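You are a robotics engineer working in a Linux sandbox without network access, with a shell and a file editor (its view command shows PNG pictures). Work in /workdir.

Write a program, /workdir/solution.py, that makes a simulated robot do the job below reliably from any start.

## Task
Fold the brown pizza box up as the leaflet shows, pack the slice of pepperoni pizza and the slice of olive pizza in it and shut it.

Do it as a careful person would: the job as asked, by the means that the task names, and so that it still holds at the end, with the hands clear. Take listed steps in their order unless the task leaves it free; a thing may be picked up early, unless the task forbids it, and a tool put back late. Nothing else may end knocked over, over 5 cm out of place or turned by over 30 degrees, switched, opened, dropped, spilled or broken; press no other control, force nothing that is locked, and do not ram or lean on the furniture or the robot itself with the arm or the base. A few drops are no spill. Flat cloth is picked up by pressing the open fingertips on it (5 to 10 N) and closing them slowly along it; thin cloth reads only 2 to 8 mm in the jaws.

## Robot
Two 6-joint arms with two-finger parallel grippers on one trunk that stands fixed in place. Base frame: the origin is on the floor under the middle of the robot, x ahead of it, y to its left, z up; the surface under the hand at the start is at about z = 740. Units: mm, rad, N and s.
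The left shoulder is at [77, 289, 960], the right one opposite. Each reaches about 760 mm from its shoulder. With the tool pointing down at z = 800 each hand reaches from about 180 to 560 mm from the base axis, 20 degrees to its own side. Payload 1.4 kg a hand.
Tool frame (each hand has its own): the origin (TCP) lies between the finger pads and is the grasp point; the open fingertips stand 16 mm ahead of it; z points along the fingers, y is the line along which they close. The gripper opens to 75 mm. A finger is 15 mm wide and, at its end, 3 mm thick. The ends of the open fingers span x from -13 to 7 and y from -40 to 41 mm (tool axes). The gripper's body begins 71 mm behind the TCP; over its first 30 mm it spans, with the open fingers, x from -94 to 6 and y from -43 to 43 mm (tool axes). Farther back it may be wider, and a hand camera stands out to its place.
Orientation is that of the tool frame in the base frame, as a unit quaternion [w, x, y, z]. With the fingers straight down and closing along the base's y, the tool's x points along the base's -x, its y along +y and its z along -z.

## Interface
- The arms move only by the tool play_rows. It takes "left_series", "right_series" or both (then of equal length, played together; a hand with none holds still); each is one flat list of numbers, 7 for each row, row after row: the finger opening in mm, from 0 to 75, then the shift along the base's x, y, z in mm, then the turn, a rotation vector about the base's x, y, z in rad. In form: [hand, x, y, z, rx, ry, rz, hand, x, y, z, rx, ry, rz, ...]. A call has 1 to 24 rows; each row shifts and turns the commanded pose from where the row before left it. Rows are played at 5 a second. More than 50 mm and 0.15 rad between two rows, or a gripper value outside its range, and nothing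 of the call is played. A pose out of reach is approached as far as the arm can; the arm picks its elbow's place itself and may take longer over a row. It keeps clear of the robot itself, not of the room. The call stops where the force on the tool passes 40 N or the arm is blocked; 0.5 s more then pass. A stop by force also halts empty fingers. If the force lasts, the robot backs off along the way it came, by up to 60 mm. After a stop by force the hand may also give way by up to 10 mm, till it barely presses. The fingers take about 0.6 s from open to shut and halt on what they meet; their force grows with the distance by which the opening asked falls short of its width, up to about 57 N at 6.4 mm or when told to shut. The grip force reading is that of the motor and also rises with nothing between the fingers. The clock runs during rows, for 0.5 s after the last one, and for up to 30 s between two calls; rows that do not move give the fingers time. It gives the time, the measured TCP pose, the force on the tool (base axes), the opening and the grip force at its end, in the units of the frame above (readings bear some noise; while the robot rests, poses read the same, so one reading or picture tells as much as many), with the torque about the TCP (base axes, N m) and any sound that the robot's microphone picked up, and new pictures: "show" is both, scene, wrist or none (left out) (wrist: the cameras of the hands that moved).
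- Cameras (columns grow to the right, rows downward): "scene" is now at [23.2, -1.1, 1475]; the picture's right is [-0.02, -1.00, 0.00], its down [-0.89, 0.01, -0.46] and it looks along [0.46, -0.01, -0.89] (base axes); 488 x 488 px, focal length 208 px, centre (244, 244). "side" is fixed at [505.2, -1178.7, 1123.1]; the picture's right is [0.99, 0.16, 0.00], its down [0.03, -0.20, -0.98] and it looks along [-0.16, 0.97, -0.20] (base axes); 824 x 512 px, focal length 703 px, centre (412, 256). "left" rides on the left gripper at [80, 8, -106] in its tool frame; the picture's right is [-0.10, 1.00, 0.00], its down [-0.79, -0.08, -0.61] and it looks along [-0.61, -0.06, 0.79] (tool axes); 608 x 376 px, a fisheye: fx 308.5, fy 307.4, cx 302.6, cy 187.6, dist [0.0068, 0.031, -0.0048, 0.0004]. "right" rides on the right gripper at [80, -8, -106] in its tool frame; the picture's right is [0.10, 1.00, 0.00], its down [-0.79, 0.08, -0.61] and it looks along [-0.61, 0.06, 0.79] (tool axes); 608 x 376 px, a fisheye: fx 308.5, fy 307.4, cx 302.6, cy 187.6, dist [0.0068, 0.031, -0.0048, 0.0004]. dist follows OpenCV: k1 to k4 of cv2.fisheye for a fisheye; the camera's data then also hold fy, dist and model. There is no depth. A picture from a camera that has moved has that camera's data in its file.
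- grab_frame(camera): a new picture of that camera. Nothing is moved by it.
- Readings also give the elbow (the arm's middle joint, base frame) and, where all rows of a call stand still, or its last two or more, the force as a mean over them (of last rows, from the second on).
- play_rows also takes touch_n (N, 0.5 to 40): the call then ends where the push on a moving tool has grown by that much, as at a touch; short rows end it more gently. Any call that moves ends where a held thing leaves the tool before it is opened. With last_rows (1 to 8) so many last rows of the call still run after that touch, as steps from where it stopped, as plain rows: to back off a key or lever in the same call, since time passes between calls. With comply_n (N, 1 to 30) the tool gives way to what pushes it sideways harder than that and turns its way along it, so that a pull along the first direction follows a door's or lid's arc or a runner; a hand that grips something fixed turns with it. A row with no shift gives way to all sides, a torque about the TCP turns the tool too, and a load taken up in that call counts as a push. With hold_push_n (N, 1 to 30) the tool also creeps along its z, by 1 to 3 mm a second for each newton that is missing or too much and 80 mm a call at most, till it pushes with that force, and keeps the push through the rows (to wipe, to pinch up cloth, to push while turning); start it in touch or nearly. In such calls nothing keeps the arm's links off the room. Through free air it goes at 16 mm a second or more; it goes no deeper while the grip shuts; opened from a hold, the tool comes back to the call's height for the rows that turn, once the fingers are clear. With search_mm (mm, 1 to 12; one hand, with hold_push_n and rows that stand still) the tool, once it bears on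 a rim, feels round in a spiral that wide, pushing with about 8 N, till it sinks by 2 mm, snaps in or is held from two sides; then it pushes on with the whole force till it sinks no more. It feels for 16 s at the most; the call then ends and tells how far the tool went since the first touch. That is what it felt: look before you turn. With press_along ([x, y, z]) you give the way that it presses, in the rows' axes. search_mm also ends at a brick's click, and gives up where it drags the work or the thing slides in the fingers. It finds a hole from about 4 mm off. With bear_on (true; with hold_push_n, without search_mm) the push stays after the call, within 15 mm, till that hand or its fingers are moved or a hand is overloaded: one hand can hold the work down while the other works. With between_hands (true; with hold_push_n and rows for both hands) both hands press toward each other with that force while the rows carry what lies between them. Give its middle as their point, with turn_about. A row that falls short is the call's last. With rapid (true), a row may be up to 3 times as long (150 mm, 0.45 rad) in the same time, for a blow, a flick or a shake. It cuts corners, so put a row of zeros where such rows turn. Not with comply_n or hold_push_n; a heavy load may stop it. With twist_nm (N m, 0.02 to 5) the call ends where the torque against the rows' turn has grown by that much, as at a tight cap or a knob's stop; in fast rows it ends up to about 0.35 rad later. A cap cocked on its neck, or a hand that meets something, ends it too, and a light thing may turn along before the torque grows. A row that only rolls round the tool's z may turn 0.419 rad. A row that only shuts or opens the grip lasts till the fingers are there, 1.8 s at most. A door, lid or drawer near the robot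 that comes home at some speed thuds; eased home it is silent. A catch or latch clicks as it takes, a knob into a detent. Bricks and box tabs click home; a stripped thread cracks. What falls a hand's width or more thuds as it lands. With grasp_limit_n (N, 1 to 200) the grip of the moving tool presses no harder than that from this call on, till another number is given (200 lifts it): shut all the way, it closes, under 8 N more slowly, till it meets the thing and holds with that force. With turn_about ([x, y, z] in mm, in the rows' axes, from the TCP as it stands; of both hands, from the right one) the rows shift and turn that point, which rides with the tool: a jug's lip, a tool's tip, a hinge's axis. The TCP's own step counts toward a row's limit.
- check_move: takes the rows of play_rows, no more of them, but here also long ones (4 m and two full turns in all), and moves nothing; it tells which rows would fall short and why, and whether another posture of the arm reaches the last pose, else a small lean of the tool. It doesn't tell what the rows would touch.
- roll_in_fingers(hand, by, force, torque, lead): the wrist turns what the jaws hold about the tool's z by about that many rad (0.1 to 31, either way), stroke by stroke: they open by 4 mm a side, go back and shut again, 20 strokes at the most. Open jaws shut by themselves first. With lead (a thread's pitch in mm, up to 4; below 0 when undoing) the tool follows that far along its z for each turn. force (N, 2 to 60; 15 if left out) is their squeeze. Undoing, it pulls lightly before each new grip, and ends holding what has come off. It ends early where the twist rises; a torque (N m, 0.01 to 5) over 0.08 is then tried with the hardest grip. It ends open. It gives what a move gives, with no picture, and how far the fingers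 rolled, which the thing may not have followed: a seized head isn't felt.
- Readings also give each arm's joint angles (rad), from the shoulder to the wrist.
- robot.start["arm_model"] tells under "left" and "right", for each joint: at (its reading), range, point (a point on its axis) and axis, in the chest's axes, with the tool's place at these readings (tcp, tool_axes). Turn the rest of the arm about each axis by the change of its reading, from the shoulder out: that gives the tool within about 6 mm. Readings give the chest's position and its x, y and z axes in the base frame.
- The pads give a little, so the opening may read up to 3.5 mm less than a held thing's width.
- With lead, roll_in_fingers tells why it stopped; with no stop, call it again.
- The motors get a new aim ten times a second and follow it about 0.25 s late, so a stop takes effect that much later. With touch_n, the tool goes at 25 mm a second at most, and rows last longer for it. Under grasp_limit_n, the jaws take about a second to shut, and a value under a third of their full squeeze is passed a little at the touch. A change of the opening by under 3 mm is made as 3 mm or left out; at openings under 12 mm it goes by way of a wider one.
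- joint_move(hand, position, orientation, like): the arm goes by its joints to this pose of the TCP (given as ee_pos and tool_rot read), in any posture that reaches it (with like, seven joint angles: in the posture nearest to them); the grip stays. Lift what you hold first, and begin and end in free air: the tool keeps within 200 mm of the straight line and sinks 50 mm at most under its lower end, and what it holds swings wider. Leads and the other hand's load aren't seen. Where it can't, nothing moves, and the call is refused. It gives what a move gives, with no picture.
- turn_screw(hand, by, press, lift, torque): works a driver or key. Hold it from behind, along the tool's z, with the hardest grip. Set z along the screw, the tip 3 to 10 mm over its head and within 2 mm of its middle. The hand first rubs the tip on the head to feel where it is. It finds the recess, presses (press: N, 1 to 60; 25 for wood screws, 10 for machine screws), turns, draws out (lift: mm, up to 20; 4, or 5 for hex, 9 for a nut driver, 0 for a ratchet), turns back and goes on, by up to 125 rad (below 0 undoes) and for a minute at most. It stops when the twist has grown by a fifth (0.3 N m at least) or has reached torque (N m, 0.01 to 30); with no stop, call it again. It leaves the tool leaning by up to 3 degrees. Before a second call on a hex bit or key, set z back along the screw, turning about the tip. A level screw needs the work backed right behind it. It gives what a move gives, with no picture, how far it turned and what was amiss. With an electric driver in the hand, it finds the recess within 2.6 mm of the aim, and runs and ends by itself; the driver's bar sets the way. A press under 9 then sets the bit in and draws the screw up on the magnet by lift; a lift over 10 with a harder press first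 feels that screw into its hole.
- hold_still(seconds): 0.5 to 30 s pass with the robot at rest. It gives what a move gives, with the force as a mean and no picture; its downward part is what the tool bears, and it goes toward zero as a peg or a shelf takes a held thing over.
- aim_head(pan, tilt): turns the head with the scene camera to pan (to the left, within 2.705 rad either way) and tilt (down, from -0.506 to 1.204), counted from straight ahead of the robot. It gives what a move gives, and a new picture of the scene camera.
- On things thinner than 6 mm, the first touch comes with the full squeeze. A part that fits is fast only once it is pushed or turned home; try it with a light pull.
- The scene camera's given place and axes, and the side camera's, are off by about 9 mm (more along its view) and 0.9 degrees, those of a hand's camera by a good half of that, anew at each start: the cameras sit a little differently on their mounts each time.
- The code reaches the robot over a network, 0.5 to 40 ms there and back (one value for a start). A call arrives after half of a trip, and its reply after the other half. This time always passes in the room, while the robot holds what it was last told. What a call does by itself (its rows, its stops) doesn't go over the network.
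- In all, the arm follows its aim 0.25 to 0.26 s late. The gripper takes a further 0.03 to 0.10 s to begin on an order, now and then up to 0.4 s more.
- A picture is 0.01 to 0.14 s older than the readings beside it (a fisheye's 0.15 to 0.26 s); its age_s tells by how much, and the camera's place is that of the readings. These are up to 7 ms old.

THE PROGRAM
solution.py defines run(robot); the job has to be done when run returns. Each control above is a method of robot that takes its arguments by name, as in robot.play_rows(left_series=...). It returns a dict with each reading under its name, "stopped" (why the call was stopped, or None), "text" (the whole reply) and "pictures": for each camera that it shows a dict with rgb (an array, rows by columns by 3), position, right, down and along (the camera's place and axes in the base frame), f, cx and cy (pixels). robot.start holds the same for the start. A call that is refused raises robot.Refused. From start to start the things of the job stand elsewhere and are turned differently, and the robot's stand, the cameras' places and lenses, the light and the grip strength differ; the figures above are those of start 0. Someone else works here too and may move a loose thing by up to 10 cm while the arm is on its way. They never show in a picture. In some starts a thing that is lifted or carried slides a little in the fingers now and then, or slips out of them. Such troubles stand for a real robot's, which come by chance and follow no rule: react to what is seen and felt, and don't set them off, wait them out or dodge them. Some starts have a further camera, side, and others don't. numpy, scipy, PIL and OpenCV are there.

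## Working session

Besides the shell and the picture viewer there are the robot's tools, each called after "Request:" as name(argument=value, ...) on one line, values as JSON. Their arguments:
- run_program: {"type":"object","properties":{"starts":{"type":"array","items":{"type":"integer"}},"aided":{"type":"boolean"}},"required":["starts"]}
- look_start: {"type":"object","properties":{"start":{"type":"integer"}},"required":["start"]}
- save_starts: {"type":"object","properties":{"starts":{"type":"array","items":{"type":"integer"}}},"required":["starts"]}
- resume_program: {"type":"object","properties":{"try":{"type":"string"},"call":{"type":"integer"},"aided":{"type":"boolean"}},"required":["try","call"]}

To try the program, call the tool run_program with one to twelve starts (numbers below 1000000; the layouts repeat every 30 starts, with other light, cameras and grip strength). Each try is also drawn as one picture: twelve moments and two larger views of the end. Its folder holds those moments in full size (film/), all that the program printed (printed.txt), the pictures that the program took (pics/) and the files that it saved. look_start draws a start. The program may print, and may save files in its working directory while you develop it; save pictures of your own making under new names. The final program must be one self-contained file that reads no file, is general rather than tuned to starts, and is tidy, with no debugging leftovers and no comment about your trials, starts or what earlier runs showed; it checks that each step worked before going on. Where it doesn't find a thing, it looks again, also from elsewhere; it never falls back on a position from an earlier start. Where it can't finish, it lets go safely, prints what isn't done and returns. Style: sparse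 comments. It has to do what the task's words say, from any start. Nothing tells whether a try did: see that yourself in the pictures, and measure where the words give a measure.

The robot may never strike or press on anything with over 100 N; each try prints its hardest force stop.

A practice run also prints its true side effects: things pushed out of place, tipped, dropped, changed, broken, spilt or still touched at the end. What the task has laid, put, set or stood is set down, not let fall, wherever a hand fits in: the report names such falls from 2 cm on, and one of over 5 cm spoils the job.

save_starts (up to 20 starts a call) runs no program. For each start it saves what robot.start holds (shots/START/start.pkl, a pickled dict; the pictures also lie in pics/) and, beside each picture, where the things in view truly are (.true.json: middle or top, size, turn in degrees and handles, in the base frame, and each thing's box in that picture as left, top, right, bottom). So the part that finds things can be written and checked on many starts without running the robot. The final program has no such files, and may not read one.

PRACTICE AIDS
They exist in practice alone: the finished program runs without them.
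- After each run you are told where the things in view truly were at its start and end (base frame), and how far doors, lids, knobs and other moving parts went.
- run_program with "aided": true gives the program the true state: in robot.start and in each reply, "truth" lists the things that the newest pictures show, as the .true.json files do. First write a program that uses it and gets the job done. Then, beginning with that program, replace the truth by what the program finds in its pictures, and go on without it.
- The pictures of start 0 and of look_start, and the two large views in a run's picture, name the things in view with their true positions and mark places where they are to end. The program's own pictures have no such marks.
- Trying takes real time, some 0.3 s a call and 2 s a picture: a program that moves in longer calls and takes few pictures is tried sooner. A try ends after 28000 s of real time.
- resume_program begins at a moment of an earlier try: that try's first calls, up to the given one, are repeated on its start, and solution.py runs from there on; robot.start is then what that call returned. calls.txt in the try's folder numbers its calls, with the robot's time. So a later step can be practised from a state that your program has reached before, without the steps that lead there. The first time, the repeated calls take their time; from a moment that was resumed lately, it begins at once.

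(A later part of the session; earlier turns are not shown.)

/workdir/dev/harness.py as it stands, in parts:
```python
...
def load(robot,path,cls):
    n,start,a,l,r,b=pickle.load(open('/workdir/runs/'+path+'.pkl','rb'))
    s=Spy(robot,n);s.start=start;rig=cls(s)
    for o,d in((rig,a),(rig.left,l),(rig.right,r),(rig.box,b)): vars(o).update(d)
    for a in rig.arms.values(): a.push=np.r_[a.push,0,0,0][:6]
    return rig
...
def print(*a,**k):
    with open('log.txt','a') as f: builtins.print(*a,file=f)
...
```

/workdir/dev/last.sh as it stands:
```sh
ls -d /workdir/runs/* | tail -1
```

```bash
cd /workdir && cat exp/f1.py exp/f2.py exp/f3.py exp/e19.py exp/qc.py; cat dev/harness.py dev/dry.py dev/mk.sh dev/log.sh dev/mont.py
```

```text
def sync(rig,tag='',cams=('left',)):
    truth(rig,tag,cams,True);b=rig.robot.truth['brown pizza box']
    piv=[(rig.robot.truth.get('brown pizza box '+TN[h]),h) for h in('front','back',('side',1),('side',-1))]
    a=[(np.array(t['pivot'][:2]),PANELS[h][1][:2]) for t,h in piv if t and t['clock']==b['clock']]+[(np.array(b['centre'][:2]),np.zeros(2))]
    def res(x): return np.r_[np.concatenate([x[:2]+turn(Z,x[2])[:2,:2]@q-p for p,q in a]),deg(x[2])-b['yaw']]
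    rig.box.x[:3]=least_squares(res,[*b['centre'][:2],rad(b['yaw'])]).x
    return rig.box.frames()['base']
class Pin:
    pitch=0
    def __init__(s,rig,arm,H,along=0,flip=None):
        s.rig,s.arm,s.H=rig,arm,H
        p,r=rig.box.frames()[PANELS[H][0]];s.u=r@PANELS[H][2];s.u[2]=0;s.u=unit(s.u);s.e=cross(s.u,Z)
        s.c=p+r@PANELS[H][1]+along*s.e;s.c[2]=TABLE
        h=np.arctan2(s.e[1],s.e[0]);az=np.arctan2(*(s.c-arm.chain.foot)[1::-1])
        if flip is None: flip=abs(wrap(h-az))>np.pi/2
        s.h=deg(h)+180*flip
    def pose(s,lean,w,a,z):
        A=attitude(s.h,s.u*lean)@turn(Y,-rad(s.pitch));z=z+6*abs(np.sin(rad(s.pitch)));y=A[:,1]*np.sign(A[:,1]@s.u)
        return s.c-a*s.u+z*Z+y*(w/2+1.25),A,-y*(w/2+1.25)
    def put(s,lean,w,a,z=CARD,wc=None,N=0,M=0,share=1,inw=0,**k):
        p,A,arm=s.pose(lean,w,a,z)
        s.arm.line(p,A,w if wc is None else wc,push=np.r_[-N*Z-inw*s.u,cross(arm*share,-N*Z)+M*s.e],**k)
    def now(s):
        L=s.arm;p,r=L.pose();y=r[:,1]*np.sign(r[:,1]@s.u);F=np.array([s.u,Z])
        return F@(p-y*(L.width/2+1.25)-s.c),F@(p+y*(L.width/2+1.25)-s.c),deg(np.arcsin(-r[:,2]@s.u))
    def st(s,t):
        L=s.arm;a,b_,l=s.now();b=s.rig.robot.truth['brown pizza box']
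        print('  ',t,'pin',a,'out',b_,f'lean {l:.1f} w',L.width,'g',s.rig.robot.last.get(L.side+'_grip_force'),'F',-np.array([s.u,Z])@L.force,'ang',ang(s.rig,s.H),b['centre'],b['yaw'],b['tilt'])
def goto(rig,arm,p,A,w=None,high=825):
    p0,r0=arm.pose(arm.q_plan)
    if p0[2]<high: arm.line(vec(*p0[:2],high),push=(0,0,0))
    rig.travel(arm,vec(*p[:2],max(high,p[2])),A,w);arm.line(p,A)
def drag(rig,arm,place,at=(0,0),h=0):
    o,B=sync(rig,'drag',(arm.side,));at=vec(*at,0)
    goto(rig,arm,o+B@at+Z*15,B@attitude(h),75);arm.line(o+B@at+Z*2,step=6);arm.line(push=(0,0,-3));arm.wait(1)
    B1=turn(Z,rad(place[2]));goal=vec(*place[:2],o[2])+B1@at+Z*2;d=goal-o-B@at
    arm.line(goal,B1@attitude(h),push=unit(d)*1.2-3*Z,step=12);arm.wait(2);arm.line(push=(0,0,0));arm.line(goal+Z*70);rig.play();sync(rig,'dragged',(arm.side,))
def raise_panel(rig,arm,H,L,top,along=0,N=23,flip=None,amax=42):
    P=Pin(rig,arm,H,along,flip)
    goto(rig,arm,*P.pose(5,75,20,70)[:2],75);rig.play()
    for k in range(8):
        sync(rig,'stroke',(arm.side,));th=ang(rig,H)
        if th>.62*(top-16)-7: break
        P=Pin(rig,arm,H,along,flip);c,sn=np.cos(rad(th)),np.sin(rad(th))
        if th<3:
            a=71-L;l0=5.5
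            P.put(l0,75,a,60);P.put(l0,75,a,16);rig.settle(arm)
            P.put(l0,75,a,7,step=6);P.put(l0,75,a,5,N=N*.8,share=0,rows=3)
            for i in range(1,8): P.put(l0-i*.5,max(75-3*i,68),a-min(i,2),wc=75-3*i,N=N*.8,share=0);arm.wait(1)
            rig.play(grasp_limit_n=9);P.st('light')
            if arm.width>56:
                w=arm.width;a=w+1-L
                P.put(0,w,a,wc=w-9,N=N,inw=2);arm.wait(3)
                for l in range(-2,-19,-2): P.put(l,w,a,wc=w-9,N=N,M=min(270,-l*25),inw=3)
                rig.play(grasp_limit_n=16);P.st('rolled')
        else:
            a=min(69-L*c,amax)
            P.put(1,75,a,60);P.put(1,75,a,14);rig.settle(arm)
            w=a+L*c;P.put(1,75,a,3,step=6);P.put(0,75,a,N=N,rows=3)
            if th<50:
                P.put(-2,w,a,wc=w-8,N=N);arm.wait(3);rig.play(grasp_limit_n=8);P.st('touch')
                a=np.clip(arm.width+.5-L*c,a-5,a+5);h=L*sn
                for t in rad(np.arange(th+5,140,5)):
                    x,z=a+L*np.cos(t),L*np.sin(t);d=np.hypot(x,z);l=deg(np.arctan2(z,x)-np.arcsin(min(1,h/d)));w=np.sqrt(d*d-h*h)
                    P.put(-l,w-1,a,wc=w-5,N=N,M=min(270,l*25),inw=3)
                    if l>31: break
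                rig.play();P.st(('stuck',round(deg(t)),round(w)));t0=deg(t)
            else: t0=th+10;l=0
            if t0-l>36:
                for t in rad(np.r_[np.arange(t0+8,top,8),top]):
                    x,z=a+L*np.cos(t),L*np.sin(t);l=min(33,l+8)
                    if deg(t)<90+l: w=x*np.cos(rad(l))+z*np.sin(rad(l))
                    else:
                        r=min(.65*L,a*np.sin(rad(33))/np.sin(t-rad(33)));x,z=a+r*np.cos(t)+2*np.sin(t),r*np.sin(t)-2*np.cos(t)-1.4
                        if r<19: break
                        l=deg(np.arctan2(z,x));w=np.hypot(x,z)-2
                    P.put(-l,w,a,N=N,M=270,inw=3)
                arm.wait(2);rig.play(grasp_limit_n=14);P.st(('swept',round(deg(t)),round(w)))
                P.put(-15,min(75,a+L*.55),a,N=12,rows=5)
        p,A=arm.pose(arm.q_plan);arm.line(opening=min(75,max(arm.width,arm.opening)+6),rows=1);arm.wait(1);arm.line(push=(0,0,0),rows=2);arm.line(p-A[:,2]*15+Z*10);P.put(0,arm.opening,a,75);rig.play()


def hold(rig,arm,at,h,lean,N=12):
    o,B=rig.box.frames()['base'];A=B@attitude(h,lean);p=o+B@vec(*at,0)
    goto(rig,arm,p+Z*20,A,0);arm.line(p+Z*4,step=6);arm.line(push=(0,0,-N),rows=2);rig.play(grasp_limit_n=10)
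def lift(rig,arm,z=870):
    arm.line(push=(0,0,0),rows=2);p,A=arm.pose(arm.q_plan);arm.line(vec(*p[:2],z))
def ear(rig,arm,H,h,lean=(0,0),top=160,d=16,rho=32):
    o,B=rig.box.frames()['base'];A=B@attitude(h,lean);x=rig.box.x[3:17].copy();i=HINGES.index(H);_,pt,out,_=PANELS[H]
    def tip(t,back=0):
        x[i]=rad(t);p,r=panel_frames(rig.box.x[:3],x)[H];n=-r[:,2]
        c=p+r@(vec(133*H[1],pt[1],0)+out*rho)+n*(1.4+back+(6+.44*d)*abs(n@A[:,0])+(2.5+.2*d)*abs(n@A[:,1]))
        return c+A@vec(.44*d,0,d),-n
    t0=rig.box.angle(H);p,n=tip(t0,9)
    goto(rig,arm,p+Z*30,A,0);rig.settle(arm);arm.line(p)
    for t in np.linspace(t0,top,14): p,n=tip(t);arm.line(p,push=n*1.5)
    arm.wait(2);rig.play();truth(rig,'ear',(arm.side,));rep(rig,arm)
    arm.line(push=(0,0,0));arm.line(tip(top-30)[0]);arm.line(tip(top-60)[0]);lift(rig,arm,820);rig.play();sync(rig,'ear',(arm.side,))
FINGER_EDGES=unit(np.array([[x,y,-1] for x in(0,-.88) for y in(.25,-.25)]))
def margin(rig,arm,P,R,W,F,blocks=(),near=None):
    """P (v,n,3) world"""
    q,room=arm.solve(P,R);qc=q+arm.chain.torques(q,F)/STIFFNESS
    m=np.minimum(room,np.minimum(qc-arm.chain.low,arm.chain.high-qc).min(-1)-.04).min(-1)*150
    ok=m>0
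    if ok.any():
        told,true=arm.chain.balls(qc[ok],W[ok]),arm.balls(q[ok],W[ok])
        g=np.min([gap(told[...,:-3,:],Chain.RADII[:-3],TRUNK)-10,gap(true,Chain.RADII,rig.things.values())-10,gap(true[...,4:,:],Chain.RADII[4:],[TOP,*blocks])*3],0)
        m[ok]=np.minimum(m[ok],g.min(-1))
        if near is not None:
            g=np.minimum(gap_between(told[:,:,None],near[0]).min((1,2))-15,gap_between(true[:,:,None],near[1]).min((1,2))-5);m[ok]=np.minimum(m[ok],g)
    return m,q,qc
def ear_path(rig,H,top,h0,h1,lean,ts,rho=46):
    x=rig.box.x[3:17].copy();i=HINGES.index(H);par,pt,out,_=PANELS[H];p0,r0=rig.box.frames()[par];o=[]
    for t in ts:
        r=r0@turn(cross(out,Z),rad(t));m=r[:,2];A=attitude(h0+(h1-h0)*t/top,lean)
        for _ in range(2):
            n=unit((r0@turn(cross(out,Z),rad(max(t,15))))[:,2]*vec(1,1,0))
            e=FINGER_EDGES@A.T;k=(e@n).argmax();A=turn(unit(cross(n,e[k])),max(0,np.arcsin(e[k]@n)+rad(np.interp(t,[45,120],[3,-8]))))@A
        p=p0+r0@vec(99.5*H[1],pt[1],0)+r@out*rho-m*(1.4+6*abs(m@A[:,0])+2.5*abs(m@A[:,1]))
        o.append((p,A,0,np.r_[m*1.4*np.clip((t-ts[0]-10)/16,0,1),0,0,0]))
    out=rig.box.frames()['base'][1][:,0]*H[1];o.insert(0,(o[0][0]+Z*70+out*16,*o[0][1:]))
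    return [np.array(v,float) for v in zip(*o)]
def ear2(rig,H,top):
    o,B=rig.box.frames()['base'];t0=rig.box.angle(H)-12;blocks=card_blocks(rig.box.frames());C=[]
    for arm in rig.arms.values():
        d=o+B@PANELS[H][1]-arm.chain.foot;az=deg(np.arctan2(d[1],d[0]));u=unit(d[:2])
        V=[(round(az+a),round(az+b),B[:2,1]*arm.sign*l) for a in range(-100,101,25) for b in range(-100,101,25) if abs(a-b)<=100 for l in(0,16,32)]
        T=[np.array(v) for v in zip(*[ear_path(rig,H,top,*v,np.linspace(t0,top,6)) for v in V])]
        m,q,qc=margin(rig,arm,*T,blocks);tilt=deg(np.arccos(-T[1][...,2,2])).mean(1)
        C+=[(min(m[k],25)-tilt[k]-abs(V[k][0]-V[k][1])/20,m[k],arm,V[k],q[k],qc[k]) for k in np.nonzero(m>0)[0]]
    C.sort(key=lambda c:-c[0])
    for sc,m,arm,v,q,qc in C[:40]:
        oth=rig.other(arm);near=arm.chain.balls(qc,0.),arm.balls(q,0.)
        S=[vec(x,y,2) for x in(-60,0,60) for y in(-175,-60,0,60,170,240) if abs(x)<50 or abs(y)>100];Hs=[]
        for s_ in S:
            d=o+B@s_-oth.chain.foot;az=deg(np.arctan2(d[1],d[0]))
            for h in(-60,0,60):
                for l in[(0,0)]+[l*vec(np.cos(a),np.sin(a)) for l in(18,36) for a in np.arange(8)*np.pi/4]: Hs.append((o+B@s_,attitude(az+h,l),norm(s_-PANELS[H][1])/10+norm(l)/3))
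        P,R,cost=[np.array(x) for x in zip(*Hs)];n=len(P)
        hm,_,_=margin(rig,oth,P[:,None],R[:,None],np.zeros((n,1)),np.tile(vec(0,0,-20,0,0,0),(n,1,1)),blocks,near)
        if hm.max()>5: break
    else: raise Failed('no ear plan')
    k=np.where(hm>5,np.minimum(hm,25)-cost,-1e3).argmax();print('ear',H,len(C),arm.side,round(m),v,'holder',B.T@(P[k]-o),round(hm[k]))
    park(rig,arm);rig.play()
    goto(rig,oth,P[k]+Z*18,R[k],0);oth.line(P[k]+Z*2,step=6);oth.line(push=(0,0,-20),rows=3);rig.play(grasp_limit_n=10)
    P,R,W,F=ear_path(rig,H,top,*v,np.linspace(t0,top,18))
    out=B[:,0]*H[1];goto(rig,arm,P[0],R[0],0,815);P,R,F=P[1:],R[1:],F[1:];arm.line(P[0]+out*6,step=10);rig.settle(arm,2.5)
    for i,(p,r,f) in enumerate(zip(P,R,F)):
        arm.line(p,r,push=f)
        if i in(3,6,10,17): arm.wait(1);rig.play();truth(rig,'',(arm.side,)) if i==3 else 0;print('   ',ang(rig,H),ang(rig,PANELS[H][0]),B.T@(arm.pose()[0]-p),rig.robot.truth['brown pizza box']['centre'])
    for i in(15,13,11,9): arm.line(P[i],R[i],push=(0,0,0))
    lift(rig,arm,830);rig.play();lift(rig,oth,830);rig.play();sync(rig,'ear',(arm.side,))
def park(rig,arm):
    p0,r0=arm.pose(arm.q_plan)
    if p0[2]<825: lift(rig,arm,825)
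    rig.travel(arm,vec(340,arm.sign*380,900),DOWN)
def stroke(rig,arm,H,L,th,lmax=31,N=23,along=0,flip=None):
    P=Pin(rig,arm,H,along,flip);c,sn=np.cos(rad(th)),np.sin(rad(th))
    a=min(70-L*c,42);l0=5.5 if th<3 else 1
    goto(rig,arm,*P.pose(l0,75,a,60)[:2],75,790);P.put(l0,75,a,16,step=15);rig.settle(arm)
    P.put(l0,75,a,7,step=6);P.put(l0,75,a,5 if th<3 else 3,N=N*.8,share=0,rows=3)
    for i in range(1,8): P.put(l0*(1-i/11),max(75-3*i,68),a-min(i,2),wc=75-3*i,N=N*.8,share=0);arm.wait(1)
    rig.play(grasp_limit_n=9);P.st('light')
    a=arm.width+1-L*c;h=L*sn;w=arm.width
    P.put(0,w,a,wc=w-9,N=N,inw=2);arm.wait(3)
    for t in rad(np.arange(th+3,140,3)):
        x,z=a+L*np.cos(t),L*np.sin(t);d=np.hypot(x,z);l=deg(np.arctan2(z,x)-np.arcsin(min(1,h/d)));w=np.sqrt(d*d-h*h)
        P.put(-l,w-1,a,wc=w-8,N=N,M=min(270,l*15),inw=3)
        if l>lmax: break
    rig.play(grasp_limit_n=16);P.st(('stuck',round(deg(t)),round(w)));truth(rig,'',(arm.side,))
    p,A=arm.pose(arm.q_plan);arm.line(opening=75,rows=3);arm.wait(1);arm.line(push=(0,0,0),rows=2);arm.line(p-A[:,2]*15+Z*10);P.put(0,arm.opening,a,65);rig.play()
    sync(rig,'',(arm.side,))
def chain(f,b,rho):
    w=lambda a:vec(0,-np.cos(rad(a)),np.sin(rad(a)))
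    return vec(0,-91.5,0)+48.2*w(f)+6.8*w(f+b/2)+rho*w(f+b)-1.4*w(f+b+90),w(f+b+90)
def fst(rig,arm,t=''):
    o,B=rig.box.frames()['base'];b=rig.robot.truth['brown pizza box']
    print('  ',t,B.T@(arm.pose()[0]-arm.pose(arm.q_plan)[0]),'w',arm.width,'F',B.T@wforce(arm),[ang(rig,h) for h in('front','top','inner',('side',1),('side',-1),('front ear',1),('front ear',-1))],b['centre'],b['tilt'])
def run(robot):
    rig=load(robot,'033_start22/up',Rig);L,R=rig.left,rig.right
    o,B=sync(rig,'',('right',));W=lambda p:o+B@p
    def put(b,rows=2,sq=0,dn=None,f=91):
        l=np.interp(b,[100,170],[30,0]);p,n=chain(f,b,np.interp(b,[90,170],[32,26]));c=vec(0,np.cos(rad(l)),np.sin(rad(l)))
        w=(p[1]+92.9)/c[1];A=B@attitude(0,(0,-l))@turn(Y,-rad(15))
        R.line(W(p-c*w/2+Z*1.5),A,w-sq,push=B@vec(0,np.interp(b,[50,90],[2,1]),-(np.interp(b,[50,90,180],[2,4,2]) if dn is None else dn)),rows=rows)
    put(50,4)
    for b in range(60,181,15):
        put(b);R.wait(1);rig.play(grasp_limit_n=20);fst(rig,R,b)
        if b in(90,135,180): truth(rig,'',('left','right'))
    put(180,sq=5);R.wait(3);rig.play();fst(rig,R,'sq')
    for y in(4,8,-4):
        p,A=R.pose(R.q_plan);R.line(p+B[:,1]*y);R.wait(2);rig.play();fst(rig,R,y);R.line(p)
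    truth(rig,'',('left','side','right'));save(rig,'sq')
    R.line(opening=30,rows=5);R.wait(2);rig.play();fst(rig,R,'open')
def quick_cal(rig):
    s=rig.robot;b=s.truth['brown pizza box'];rig.box.x[:3]=*b['centre'][:2],rad(b['yaw'])
    for i,v in enumerate((.5,.5,.008)): rig.box.cov[i,i]=v*v
    o,B=rig.box.frames()['base']
    L,R=rig.left,rig.right
    R.line(vec(300,-400,980),DOWN,75)
    for arm,views in((L,[((30,0,170),0,(0,0)),((20,120,130),50,(0,0)),((10,-40,100),-60,(-15,0)),((80,100,70),0,(-20,15)),((-40,0,80),10,(10,-15))]),
                     (R,[((0,-60,150),50,(-10,-15)),((-40,-80,100),0,(0,-20)),((0,-40,90),100,(-20,-20)),((20,-120,70),70,(0,0))])):
        for p,h,l in views:
            arm.line(o+B@vec(*p),B@attitude(h,l),75);arm.wait(3);rig.play()
            v=rig.picture(arm.side);t=rig.box.see_fingertips(v);q=rig.box.update(v);draw(rig,v)
            print(arm.side,t,round(q,2),arm.pose()[0]-arm.pose(arm.q_plan)[0],arm.errors[:6]*1000,arm.errors[18:24])
        if arm is L: L.line(vec(300,420,980),DOWN,75);rig.play()
import pickle,time,os
class Spy:
    KNOWN=('stopped','text','clock','truth','pictures','taken','chest','head pan','left_','right_','left joints allow','right joints allow','stops so far')
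    strict=True
    def __init__(s,robot,n=0):
        s.r=robot;s.start=robot.start;s.Refused=robot.Refused;s.n=n;s.log=[];s.truth={};s.clock=0;s.fresh=set();s.t0=time.time();s.note(robot.start)
    def note(s,r):
        s.clock=r.get('clock',s.clock);s.last=r
        for t in r.get('truth',[]): s.truth[t['name']]=dict(t,clock=s.clock)
    def __getattr__(s,name):
        f=getattr(s.r,name)
        def g(**kw):
            try: r=f(**kw)
            except s.Refused as e:
                print('  [refused]',name,e);raise
            s.n+=1;s.note(r)
            if r.get('stopped'): print(f'  [{s.n} stopped]',r['stopped'][:95],'of',[len(v)//7 for k,v in kw.items() if 'series' in k],r['left_ee_pos'],r['right_ee_pos'])
            for k in r:
                if not k.startswith(s.KNOWN): print(f'  [{s.n}]',k,str(r[k])[:200])
            s.log.append((s.n,name,kw,{k:v for k,v in r.items() if k not in('pictures','text')}))
            if s.strict and (r.get('stopped') or any('out of reach' in k for k in r)): raise RuntimeError('abort')
            return r
        return g
TN={'front':'front wall','top':'wall top','inner':'inner wall','back':'back wall','lid':'lid','flap':'lid flap'}
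for _s,_n in((1,'right'),(-1,'left')):
    TN.update({('side',_s):_n+' side',('front ear',_s):_n+' front ear',('back ear',_s):_n+' back ear',('wing',_s):_n+' lid wing'})
def short(n): return n if isinstance(n,str) else ''.join(w[0] for w in n[0].split())+('+' if n[1]>0 else '-')
def truth(rig,tag='',cams=('side',),adopt=False):
    s=rig.robot
    for c in cams:
        try: r=s.grab_frame(camera=c)
        except s.Refused: continue
        os.makedirs('v',exist_ok=True);cv2.imwrite(f'v/{s.n:04d}_{c}_{tag}.png',r['pictures'][c]['rgb'][...,::-1])
    o=f'T {s.n} {s.clock:.0f}s {tag}:'
    b=s.truth.get('brown pizza box')
    if b and b['clock']==s.clock:
        o+=f" box {b['centre']} {b['yaw']} t{b['tilt']}"
    for h in HINGES:
        t=s.truth.get('brown pizza box '+TN[h])
        if t and t['clock']==s.clock:
            if abs(t['now'])>.5: o+=f" {short(h)}={t['now']:.0f}"
            if adopt: rig.box.expect(h,t['now'],1)
        else: o+=f' {short(h)}?'
    print(o)
def draw(rig,view,tag=''):
    if not hasattr(view,'edges'): return
    I=view.rgb[...,::-1].copy()
    for u,g in zip(view.edges['pixel'],view.good): cv2.circle(I,(int(round(u[0])),int(round(u[1]))),1,(0,255,0) if g else (0,0,255),-1)
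    os.makedirs('d',exist_ok=True);cv2.imwrite(f'd/{rig.robot.n:04d}_{view.name}{tag}.png',I)
def save(rig,tag):
    s=rig.robot
    if s.log and s.log[-1][1]!='play_rows': rig.left.wait(1);rig.play()
    def flat(o):
        d={k:v for k,v in vars(o).items() if k not in('robot','arms','left','right','box','chain') and not callable(v)}
        return d
    pickle.dump((s.n,s.start,flat(rig),flat(rig.left),flat(rig.right),flat(rig.box)),open(f'{tag}.pkl','wb'))
    print('SAVED',tag,'call',s.n)
def load(robot,path,cls):
    n,start,a,l,r,b=pickle.load(open('/workdir/runs/'+path+'.pkl','rb'))
    s=Spy(robot,n);s.start=start;rig=cls(s)
    for o,d in((rig,a),(rig.left,l),(rig.right,r),(rig.box,b)): vars(o).update(d)
    for a in rig.arms.values(): a.push=np.r_[a.push,0,0,0][:6]
    return rig
np.set_printoptions(precision=1,suppress=True,linewidth=200)
import builtins
def print(*a,**k):
    with open('log.txt','a') as f: builtins.print(*a,file=f)
def rep(rig,a,tag=''):
    o,B=rig.box.frames()['base'];p,r=a.pose();z=-(B.T@r)[:,2]
    print('  ',a.side[0],tag,B.T@(p-o),'plan',B.T@(a.pose(a.q_plan)[0]-o),'lean',deg(np.arcsin(z[:2])),'F',B.T@a.force,'w',a.width,rig.robot.last.get(a.side+'_grip_force'))
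def ang(rig,h):
    t=rig.robot.truth.get('brown pizza box '+TN[h]);return t['now'] if t and t['clock']==rig.robot.clock else None
def wforce(a):
    J=a.chain.torques(a.q,np.eye(6))[:3];tau=(a.q_told-a.q)*STIFFNESS;w=1/(a.dead_band(a.q)*STIFFNESS)
    return np.linalg.lstsq(J.T*w[:,None],tau*w,rcond=None)[0]
import sys,os;sys.path.insert(0,'/workdir');os.makedirs('/tmp/dry',exist_ok=True);os.chdir('/tmp/dry');open('log.txt','w')
import solution as S,numpy as np
class Mock:
    class Refused(Exception): pass
    start={}
    def reply(s,cam=None):
        rig=s.rig;r={'stopped':None,'clock':1.0,'pictures':{}}
        for n,a in rig.arms.items(): r.update({n+'_joint angles':np.insert(a.q_plan,2,0),n+'_width':a.opening,n+'_force':[0,0,0],n+'_grip_force':0})
        F=S.panel_frames(s.x[:3],s.x[3:17])
        r['truth']=[dict(name='brown pizza box',centre=[*s.x[:2],741],yaw=np.degrees(s.x[2]),tilt=0)]+[dict(name='brown pizza box '+S.TN[h],now=np.degrees(s.x[3+i]),pivot=F[h][0]+F[h][1]@S.PANELS[h][1]) for i,h in enumerate(S.HINGES)]
        if cam: r['pictures'][cam]=rig.robot.start['pictures'][cam]
        return r
    def play_rows(s,**k): return s.reply()
    hold_still=joint_move=play_rows
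    def grab_frame(s,camera): return s.reply(camera)
m=Mock();old=S.load
def load(*a):
    m.rig=old(*a);m.x=m.rig.box.x.copy();return m.rig
S.load=load;S.run(m);print('dry ok',m.rig.robot.n)
#!/bin/bash
cd /workdir; { for f in src/[a-y]_*.py dev/harness.py "$@"; do cat $f; echo; echo; done; } > solution.py; python3 -c "import solution"
#!/bin/bash
cd /workdir; head -${1:-70} $(dev/last.sh)/log.txt | cut -c1-220
import sys,cv2,numpy as np
out,cols,sc=sys.argv[1],int(sys.argv[2]),float(sys.argv[3])
ims=[]
for f in sys.argv[4:]:
    rot=f.endswith('@'); f=f.rstrip('@')
    crop=None
    if ':' in f: f,c=f.split(':'); crop=[int(x) for x in c.split(',')]
    im=cv2.imread(f)
    if crop: im=im[crop[1]:crop[3],crop[0]:crop[2]]
    if rot: im=im[::-1,::-1].copy()
    im=cv2.resize(im,None,fx=sc,fy=sc,interpolation=cv2.INTER_CUBIC if sc>1 else cv2.INTER_AREA)
    cv2.putText(im,f.split('/')[-1][:-4],(3,14),0,.5,(0,0,255),1)
    ims.append(im)
h=max(i.shape[0] for i in ims);w=max(i.shape[1] for i in ims)
W=np.zeros((h*((len(ims)+cols-1)//cols),w*cols,3),'u1')
for k,i in enumerate(ims): W[k//cols*h:k//cols*h+i.shape[0],k%cols*w:k%cols*w+i.shape[1]]=i
cv2.imwrite(out,W)
```

Request:
resume_program(try="033_start22", call=288, aided=true)

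```text
start 22: the program ran to its end; ended at 497 s after 25 calls; force stops 0; side effects: pizza box is still touched; pizza box roll is still touched; pizza box inner is still touched; picture: runs/034_start22/film.png
truly, at the start (base frame, mm): brown pizza box middle [331.0, 124.0, 741.0], turned 3.0 degrees; slice of pepperoni pizza middle [505.0, -343.0, 761.0], turned -105.0 degrees; brown pizza box inside top [330.0, 125.0, 743.0], turned 3.0 degrees; slice of olive pizza middle [513.0, -236.0, 761.0], turned 77.0 degrees; brown pizza box front wall middle [336.0, 8.0, 741.0], turned to -0.0 degrees (shut 90.0, open 0.0); brown pizza box left side middle [220.0, 119.0, 741.0], turned to 0.0 degrees (shut 90.0, open 0.0); brown pizza box wall top middle [337.0, -19.0, 741.0], turned to -0.0 degrees (shut 90.0, open 0.0); brown pizza box left front ear middle [225.0, 1.0, 741.0], turned to -0.0 degrees (shut 90.0, open 0.0); brown pizza box right side middle [441.0, 129.0, 741.0], turned to 0.0 degrees (shut 90.0, open 0.0); wooden serving board middle [509.0, -290.0, 746.0], turned -5.0 degrees; brown pizza box inner wall middle [338.0, -46.0, 741.0], turned to 0.0 degrees (shut 90.0, open 0.0); brown pizza box back wall middle [325.0, 239.0, 741.0], turned to -0.0 degrees (shut 90.0, open 0.0); brown pizza box right front ear middle [446.0, 11.0, 741.0], turned to -0.0 degrees (shut 90.0, open 0.0); brown pizza box left back ear middle [215.0, 234.0, 741.0], turned to 0.0 degrees (shut 90.0, open 0.0); brown pizza box right back ear middle [436.0, 244.0, 741.0], turned to 0.0 degrees (shut 90.0, open 0.0); brown pizza box lid middle [320.0, 350.0, 741.0], turned to 0.0 degrees (shut 90.0, open 0.0)
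truly, at the end (base frame, mm): brown pizza box middle [378.0, 132.0, 741.0], turned -1.0 degrees; slice of pepperoni pizza middle [505.0, -343.0, 761.0], turned -105.0 degrees; brown pizza box inside top [378.0, 134.0, 743.0], turned -1.0 degrees; slice of olive pizza middle [513.0, -236.0, 761.0], turned 77.0 degrees; brown pizza box inner wall middle [378.0, 81.0, 804.0], turned to 31.1 degrees (shut 90.0, open 0.0); brown pizza box wall top middle [377.0, 59.0, 790.0], turned to 8.4 degrees (shut 90.0, open 0.0); brown pizza box front wall middle [377.0, 49.0, 764.0], turned to 110.4 degrees (shut 90.0, open 0.0); brown pizza box back wall middle [380.0, 248.0, 741.0], turned to 0.0 degrees (shut 90.0, open 0.0); brown pizza box left front ear middle [293.0, 70.0, 771.0], turned to 145.4 degrees (shut 90.0, open 0.0); brown pizza box right front ear middle [462.0, 67.0, 771.0], turned to 146.0 degrees (shut 90.0, open 0.0); brown pizza box left back ear middle [304.0, 222.0, 776.0], turned to 88.9 degrees (shut 90.0, open 0.0); brown pizza box right back ear middle [455.0, 221.0, 776.0], turned to 86.7 degrees (shut 90.0, open 0.0); brown pizza box left side middle [279.0, 134.0, 762.0], turned to 58.7 degrees (shut 90.0, open 0.0); brown pizza box right side middle [477.0, 131.0, 762.0], turned to 59.2 degrees (shut 90.0, open 0.0); brown pizza box lid middle [382.0, 359.0, 741.0], turned to -0.0 degrees (shut 90.0, open 0.0); brown pizza box left lid wing middle [281.0, 363.0, 742.0], turned to 0.0 degrees (shut 90.0, open 0.0)
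truly, parts that move: brown pizza box front wall turns from 90 (shut) to 0 (open) degrees: -0 at the start, -0 to 110.7 on the way, 110.4 at the end; brown pizza box left side turns from 90 (shut) to 0 (open) degrees: 0 at the start, 0 to 71.7 on the way, 58.7 at the end; brown pizza box wall top turns from 90 (shut) to 0 (open) degrees: -0 at the start, -1 to 14.2 on the way, 8.4 at the end; brown pizza box left front ear turns from 90 (shut) to 0 (open) degrees: -0 at the start, -0 to 148.4 on the way, 145.4 at the end; brown pizza box right side turns from 90 (shut) to 0 (open) degrees: 0 at the start, 0 to 73.7 on the way, 59.2 at the end; brown pizza box inner wall turns from 90 (shut) to 0 (open) degrees: 0 at the start, 0 to 48 on the way, 31.1 at the end; brown pizza box back wall turns from 90 (shut) to 0 (open) degrees: -0 at the start, -0 to -0 on the way, 0 at the end; brown pizza box right front ear turns from 90 (shut) to 0 (open) degrees: -0 at the start, -0 to 149.5 on the way, 146 at the end
```

```bash
cd /workdir && dev/log.sh; dev/last.sh
```

```text
T 289 478s : box [378.0, 132.0, 741.0] -1.0 t0 front=80 top=9 inner=38 flap? s+=74 fe+=86 be+=87 w+? s-=72 fe-=86 be-=89
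   60 [1.  5.  7.5] w 38.2 F [ 1.1  4.1 -6.8] [91.2, 4.6, 26.6, 73.7, 71.7, 92.7, 93.5] [378.0, 132.0, 741.0] 0
   75 [ 1.6  5.1 13. ] w 43.7 F [  1.9   5.6 -10.3] [94.1, 2.1, 22.3, 73.7, 71.7, 104.2, 102.6] [378.0, 132.0, 741.0] 0
   90 [ 1.7  8.9 21.3] w 43.4 F [  2.8   6.5 -13.4] [100.0, 2.1, 22.3, 72.7, 70.0, 135.8, 128.6] [378.0, 132.0, 741.0] 0
T 294 483s : box [378.0, 132.0, 741.0] -1.0 t0 front=100 top=2 inner=22 flap? s+=73 fe+=136 be+=87 w+? s-=70 fe-=129 be-=89
   105 [ 1.4 14.6 28.2] w 43.7 F [  2.9   5.8 -15.1] [103.8, 2.2, 20.1, 70.9, 68.7, 148.8, 141.7] [378.0, 132.0, 741.0] 0
   120 [ 1.5 19.2 31.3] w 42.2 F [  3.2   5.2 -16.6] [105.6, 5.8, 20.1, 68.3, 67.1, 149.5, 146.2] [378.0, 133.0, 741.0] 0
   135 [ 2.1 23.1 32.8] w 42.2 F [  2.9   3.5 -16.1] [107.0, 6.7, 23.7, 66.1, 65.5, 149.3, 147.8] [378.0, 133.0, 741.0] 0
T 299 486s : box [378.0, 133.0, 741.0] -1.0 t0 front=107 top=7 inner=24 flap? s+=66 fe+=149 be+=87 w+? s-=65 fe-=148 be-=89
   150 [ 2.5 28.1 34.1] w 42.5 F [  2.6   1.7 -14.8] [108.0, 7.8, 27.2, 64.2, 63.9, 148.5, 147.7] [378.0, 132.0, 741.0] 0
   165 [ 4.1 31.2 32.7] w 42.2 F [  2.    0.  -11.8] [108.8, 9.1, 31.0, 62.9, 62.6, 148.5, 148.0] [378.0, 132.0, 741.0] 0
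   180 [ 5.  34.8 34. ] w 42.2 F [  2.2  -0.2 -13. ] [109.2, 9.1, 32.0, 61.9, 61.6, 147.8, 147.2] [378.0, 132.0, 741.0] 0
T 304 489s : box [378.0, 132.0, 741.0] -1.0 t0 front=109 top=9 inner=32 flap? s+=62 fe+=148 be+=87 w+? s-=62 fe-=147 be-=89
   sq [ 5.  34.8 34. ] w 42.2 F [  2.2  -0.2 -13. ] [109.4, 8.9, 32.0, 61.3, 60.9, 147.1, 146.5] [378.0, 132.0, 741.0] 0
   4 [ 4.3 31.8 33.8] w 42.2 F [  2.1  -0.  -12.6] [109.8, 9.0, 32.0, 60.7, 60.4, 147.3, 146.8] [378.0, 132.0, 741.0] 0
   8 [ 4.6 28.6 33. ] w 42.2 F [  2.1   0.4 -13. ] [110.7, 8.9, 31.9, 60.0, 59.7, 149.0, 148.4] [378.0, 132.0, 741.0] 0
   -4 [ 7.5 38.  35.9] w 42.0 F [ 1.8 -1.3 -6.9] [109.4, 8.5, 31.5, 59.4, 59.0, 143.6, 143.0] [378.0, 132.0, 741.0] 0
T 311 495s : box [378.0, 132.0, 741.0] -1.0 t0 front=109 top=8 inner=32 flap? s+=59 fe+=144 be+=87 w+? s-=59 fe-=143 be-=89
SAVED sq call 312
   open [ 6.6 34.8 34.2] w 42.0 F [  1.5  -0.4 -11.1] [110.4, 8.4, 31.1, 59.2, 58.7, 146.0, 145.4] [378.0, 132.0, 741.0] 0
/workdir/runs/034_start22
```

```bash
cd /workdir && ls runs/034_start22/v && python3 dev/mont.py dev/m.png 3 0.9 runs/034_start22/v/*.png
```

```text
0289_right_.png
0293_left_.png
0294_right_.png
0298_left_.png
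0299_right_.png
0303_left_.png
0304_right_.png
0309_left_.png
0310_side_.png
0311_right_.png
```

View /workdir/dev/m.png

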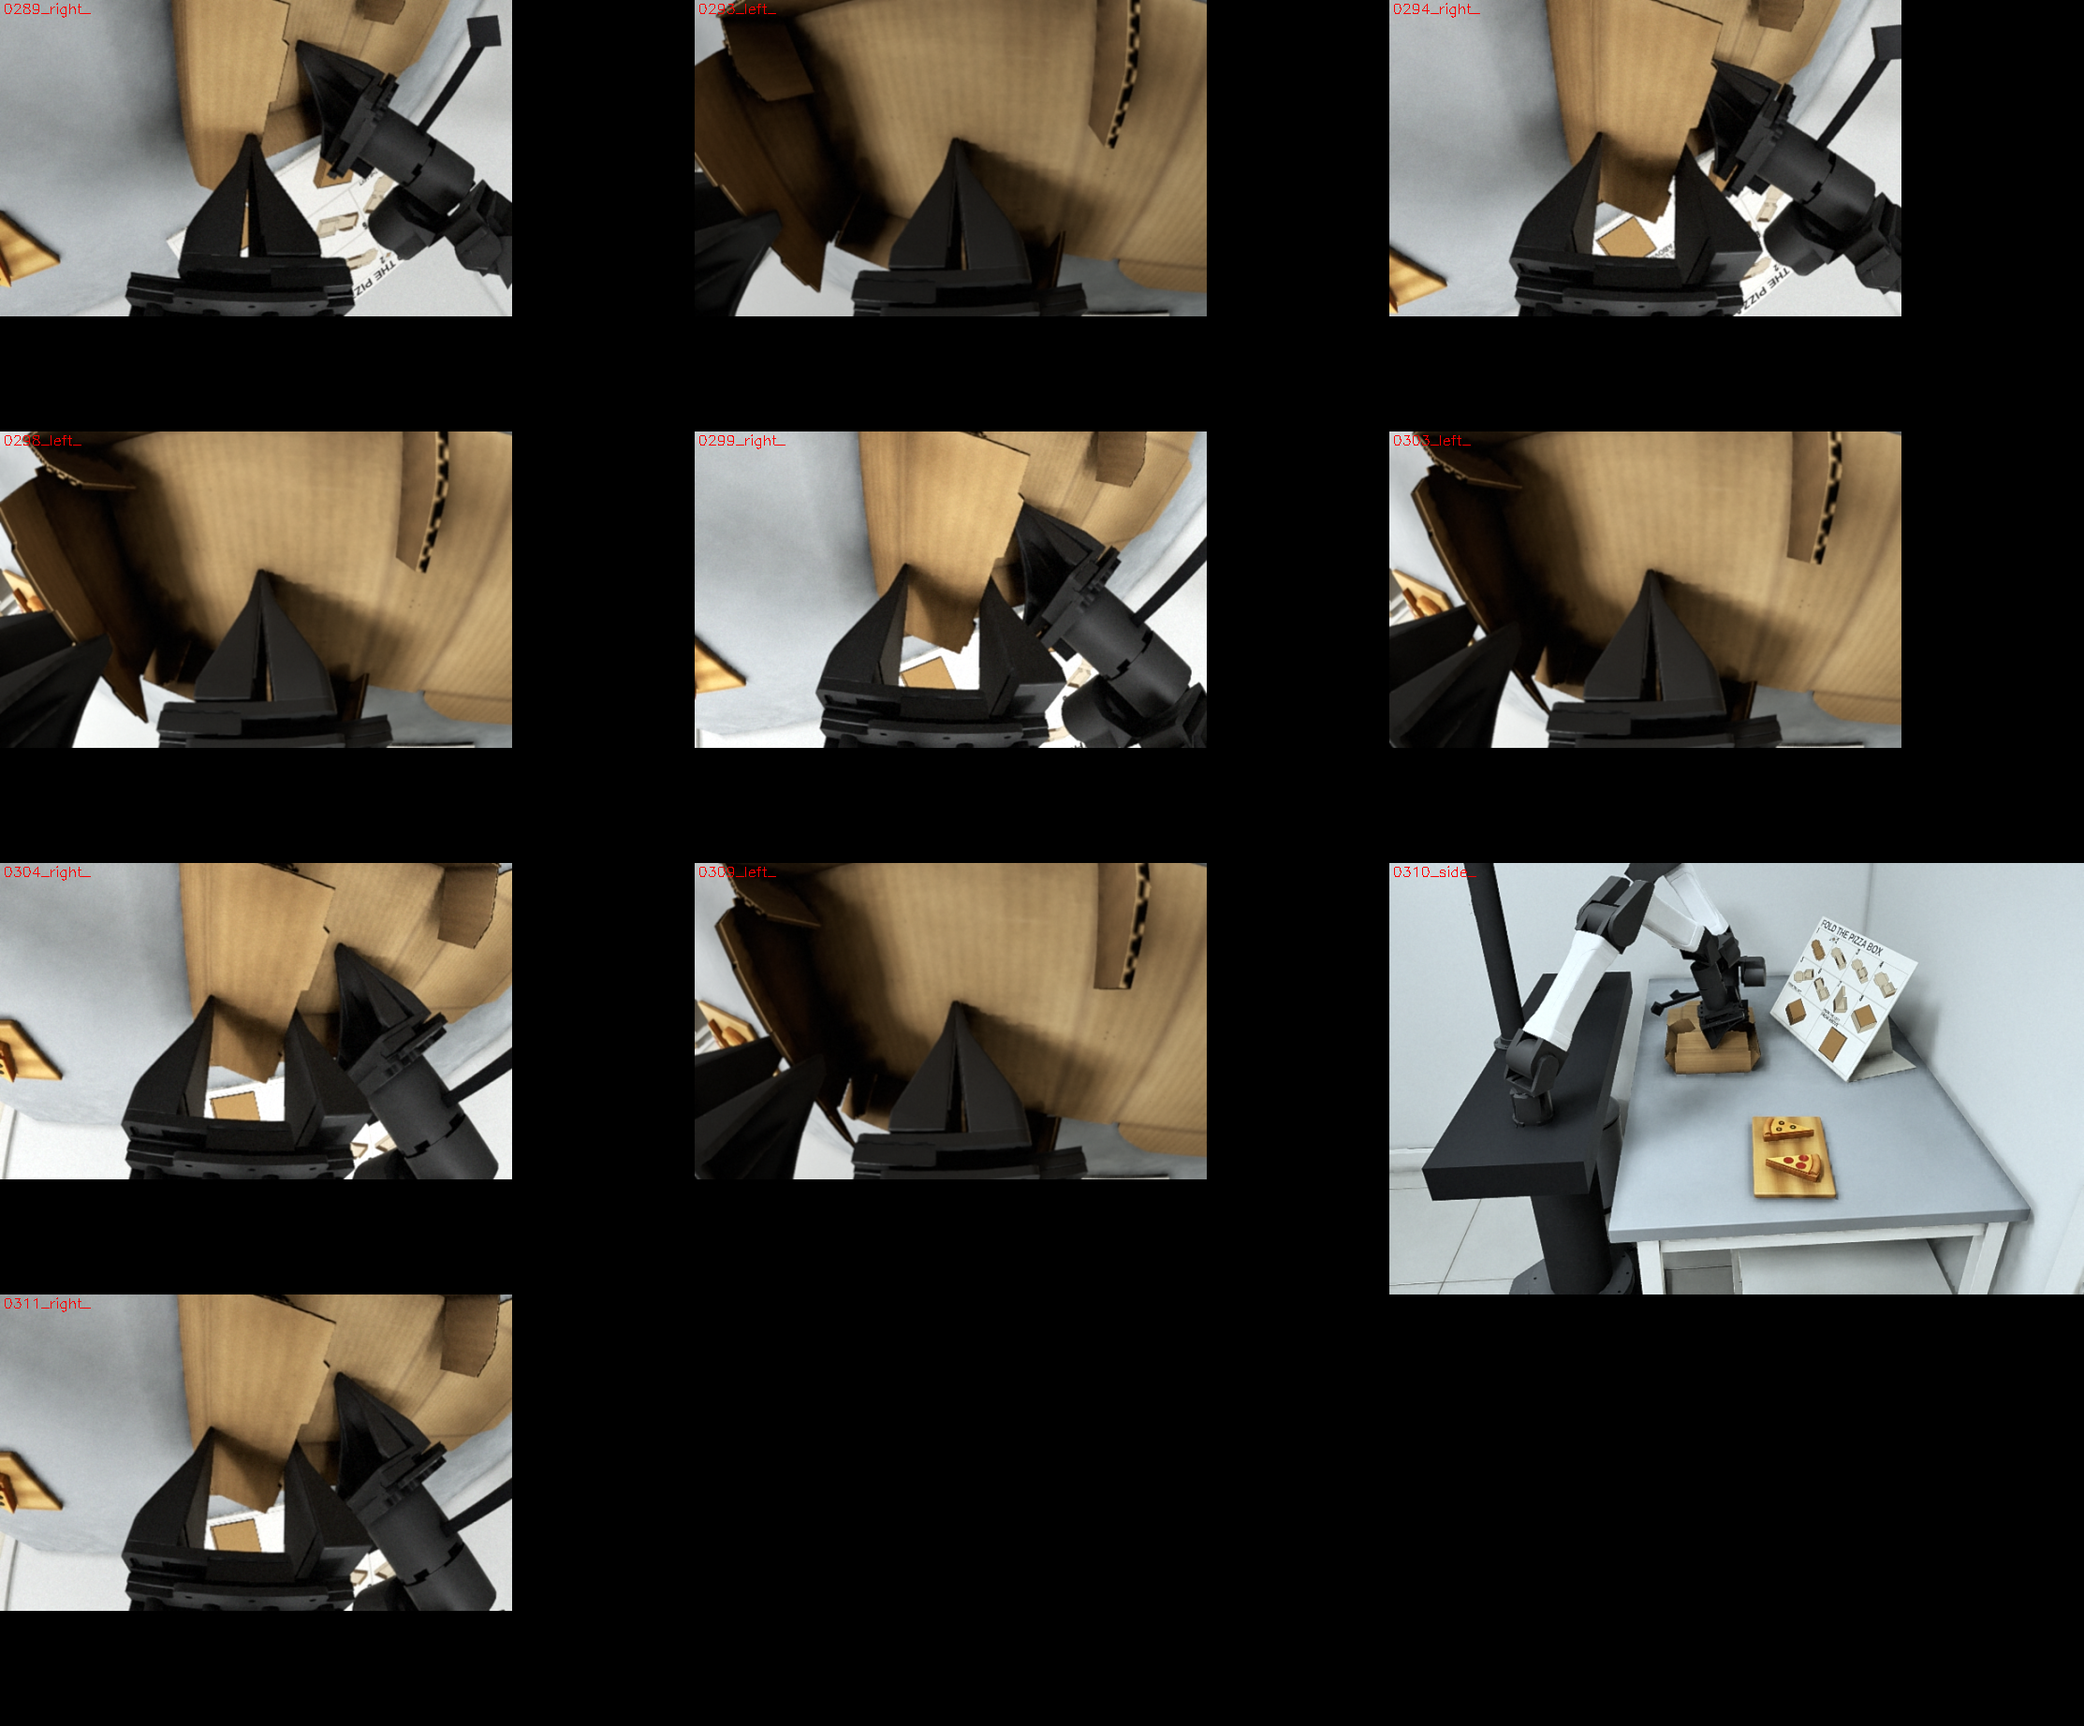

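```bash
cd /workdir
cut -c1-200 runs/032_start22/log.txt; cut -c1-200 runs/033_start22/log.txt; cat exp/e17.py exp/e18.py; python3 - <<'E'
import json
for t in json.load(open('shots/22/pics/000_scene.true.json'))['things'] if isinstance(json.load(open('shots/22/pics/000_scene.true.json')),dict) else json.load(open('shots/22/pics/000_scene.true.json')):
    if any(k in t['name'] for k in('top','inner','front wall')): print(t)
E
```

```text
T 247 410s s: box [377.0, 129.0, 742.0] -1.0 t0 lid? flap? s+=74 fe+=78 be+=87 w+? s-=72 fe-=80 be-=89
   light pin [-6.5  2.2] out [57.   1.2] lean 1.0 w 61.0 g 11.1 F [ -3.9 -21. ] ang 0.5 [377.0, 125.0, 742.0] -1.0 0
   ('stuck', 39, 60) pin [-7.8  5.7] out [39.9 36.9] lean -32.3 w 54.5 g 5.1 F [ -3.9 -26.3] ang 14.7 [377.0, 125.0, 742.0] -1.0 0
T 255 430s : box [377.0, 125.0, 742.0] -1.0 t0 top=15 inner=29 s+=74 fe+=78 be+? w+? s-=72 fe-=80 be-=89
T 257 434s : box [377.0, 128.0, 742.0] -1.0 t0 inner=8 s+=74 fe+=78 be+? w+? s-=72 fe-=80 be-=89
   light pin [-13.1   2.2] out [53.5  1.9] lean 0.2 w 64.1 g 12.4 F [ -3.1 -19.9] ang 0.3 [377.0, 128.0, 742.0] -1.0 0
   ('stuck', 49, 61) pin [-12.6   5.1] out [35.2 36.2] lean -32.3 w 54.5 g 4.7 F [ -2.8 -25.1] ang 12.1 [377.0, 128.0, 742.0] -1.0 0
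T 264 447s : box [377.0, 128.0, 742.0] -1.0 t0 top=12 inner=42 s+=74 fe+=78 be+? w+? s-=72 fe-=80 be-=89
T 266 450s : box [378.0, 133.0, 742.0] -1.0 t0 inner=15 s+=74 fe+=78 be+? w+? s-=72 fe-=80 be-=89
SAVED lifted call 267
T 268 451s : box [378.0, 133.0, 742.0] -1.0 t0 inner=15 s+=74 fe+=78 be+? w+? s-=72 fe-=80 be-=89
  [270 stopped] stopped in row 18 (right hand): the force on the tool passed its limit at 40 N (the readings are from after the stop); the commanded pose is now the measured one
T 268 451s : box [378.0, 133.0, 742.0] -1.0 t0 inner=15 s+=74 fe+=78 be+? w+? s-=72 fe-=80 be-=89
T 271 458s : box [378.0, 133.0, 741.0] -1.0 t0 inner=15 flap? s+=74 fe+=78 be+=87 w+? s-=72 fe-=80 be-=89
    [-1.7 -0.3 -0.6] w 0.0 F [-1.3 -2.9  4.8] [0.0, 0.4, 15.4, 73.6, 71.7, 77.8, 80.3] [378.0, 132.0, 741.0] 0
    [0.3 0.3 0.4] w 0.0 F [-0.   1.4 -3.5] [0.0, 0.4, 15.4, 73.6, 71.7, 77.8, 80.3] [378.0, 132.0, 741.0] 0
   under [ -1.7 -13.7  -5.1] w 0.0 F [ 0.6  6.1 -7.7] [0.1, -1.0, 11.1, 73.6, 71.7, 77.8, 80.3] [378.0, 132.0, 741.0] 0
   10 [ -1.1 -13.9  -4.9] w 0.0 F [ 0.   4.6 -1.2] [0.0, 4.2, 24.1, 73.6, 71.7, 77.8, 80.3] [378.0, 132.0, 741.0] 0
   30 [-0.5 -3.7  1.4] w 0.0 F [-0.5  3.   1.1] [11.7, 13.7, 41.8, 73.6, 71.7, 77.8, 80.3] [378.0, 132.0, 741.0] 0
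   50 [-0.5  3.6  2.9] w 0.0 F [-0.2  2.4 -0.3] [32.7, 14.2, 48.0, 73.6, 71.7, 77.8, 80.3] [378.0, 132.0, 741.0] 0
   70 [-0.4  9.2  6.1] w 0.0 F [-0.   2.3 -2.9] [61.5, 10.4, 40.6, 73.6, 71.7, 79.4, 80.3] [378.0, 132.0, 741.0] 0
   90 [1.  7.2 4. ] w 0.0 F [-0.2  2.5 -3.7] [80.2, 9.4, 38.5, 73.6, 71.7, 86.3, 86.0] [378.0, 132.0, 741.0] 0
T 287 477s up: box [378.0, 132.0, 741.0] -1.0 t0 front=80 top=9 inner=38 flap? s+=74 fe+=86 be+=87 w+? s-=72 fe-=86 be-=89
SAVED up call 288
def run(robot):
    rig=load(robot,'029_start22/fe-',Rig);L,R=rig.left,rig.right
    sync(rig,'s',('side',))
    for H,t in((('front ear',1),153),(('back ear',1),164),(('back ear',-1),164)): ear2(rig,H,t)
    sync(rig,'end',('side','left'));save(rig,'ears0')
    park(rig,R);rig.play()
    for sg in(1,-1):
        o,B=sync(rig);A=B@attitude(-90,(-10*sg,10*sg))
        goto(rig,L,o+B@vec(sg*125,0,70),A,0);L.line(o+B@vec(sg*125,0,35),step=10);L.line(o+B@vec(sg*91,0,35),step=6);L.wait(2);rig.play();sync(rig,'in')
        L.line(o+B@vec(sg*120,0,35),step=6);lift(rig,L,830);rig.play()
    sync(rig,'end',('side','left'));save(rig,'ears')
def run(robot):
    rig=load(robot,'032_start22/lifted',Rig);L,R=rig.left,rig.right
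    o,B=sync(rig,'',('side',));park(rig,R);rig.play();hold(rig,L,(0,25),0,(0,20),20);o,B=sync(rig,'',('side',))
    A=B@attitude(0,(0,-30))@turn(Y,-rad(15));W=lambda p:o+B@p
    goto(rig,R,W(vec(0,-215,40)),A,0);R.line(W(vec(0,-207,16)),step=8);rig.settle(R,1);fst(rig,R);R.line(W(vec(0,-200,5.5)),step=5);rig.settle(R,1);fst(rig,R);R.line(W(vec(0,-178,8)),step=6);rig.play();fst(rig,R,'under')
    b0=ang(rig,'top')+ang(rig,'inner')+10
    for f in range(5,91,5):
        p,n=chain(f,b0,30);R.line(W(p-n*2),push=B@n*3*min(1,f/20))
        if f%20==10: R.wait(1);rig.play();fst(rig,R,f)
    truth(rig,'up',('side','left','right'));save(rig,'up')
{'name': 'brown pizza box front wall', 'centre': [336.0, 8.0, 741.0], 'moves': 'turns', 'axis': [-1.0, -0.05, 0.0], 'pivot': [335.0, 32.0, 741.0], 'now': -0.0, 'shut_open': [90.0, 0.0], 'box': [178, 233, 243, 303]}
{'name': 'brown pizza box wall top', 'centre': [337.0, -19.0, 741.0], 'moves': 'turns', 'axis': [-1.0, -0.05, 0.0], 'pivot': [337.0, -16.0, 741.0], 'now': -0.0, 'shut_open': [90.0, 0.0], 'box': [195, 247, 244, 303]}
{'name': 'brown pizza box inner wall', 'centre': [338.0, -46.0, 741.0], 'handles': [[339.0, -62.0, 741.0]], 'moves': 'turns', 'axis': [-1.0, -0.05, 0.0], 'pivot': [337.0, -23.0, 741.0], 'now': 0.0, 'shut_open': [90.0, 0.0], 'box': [197, 248, 259, 315]}
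```

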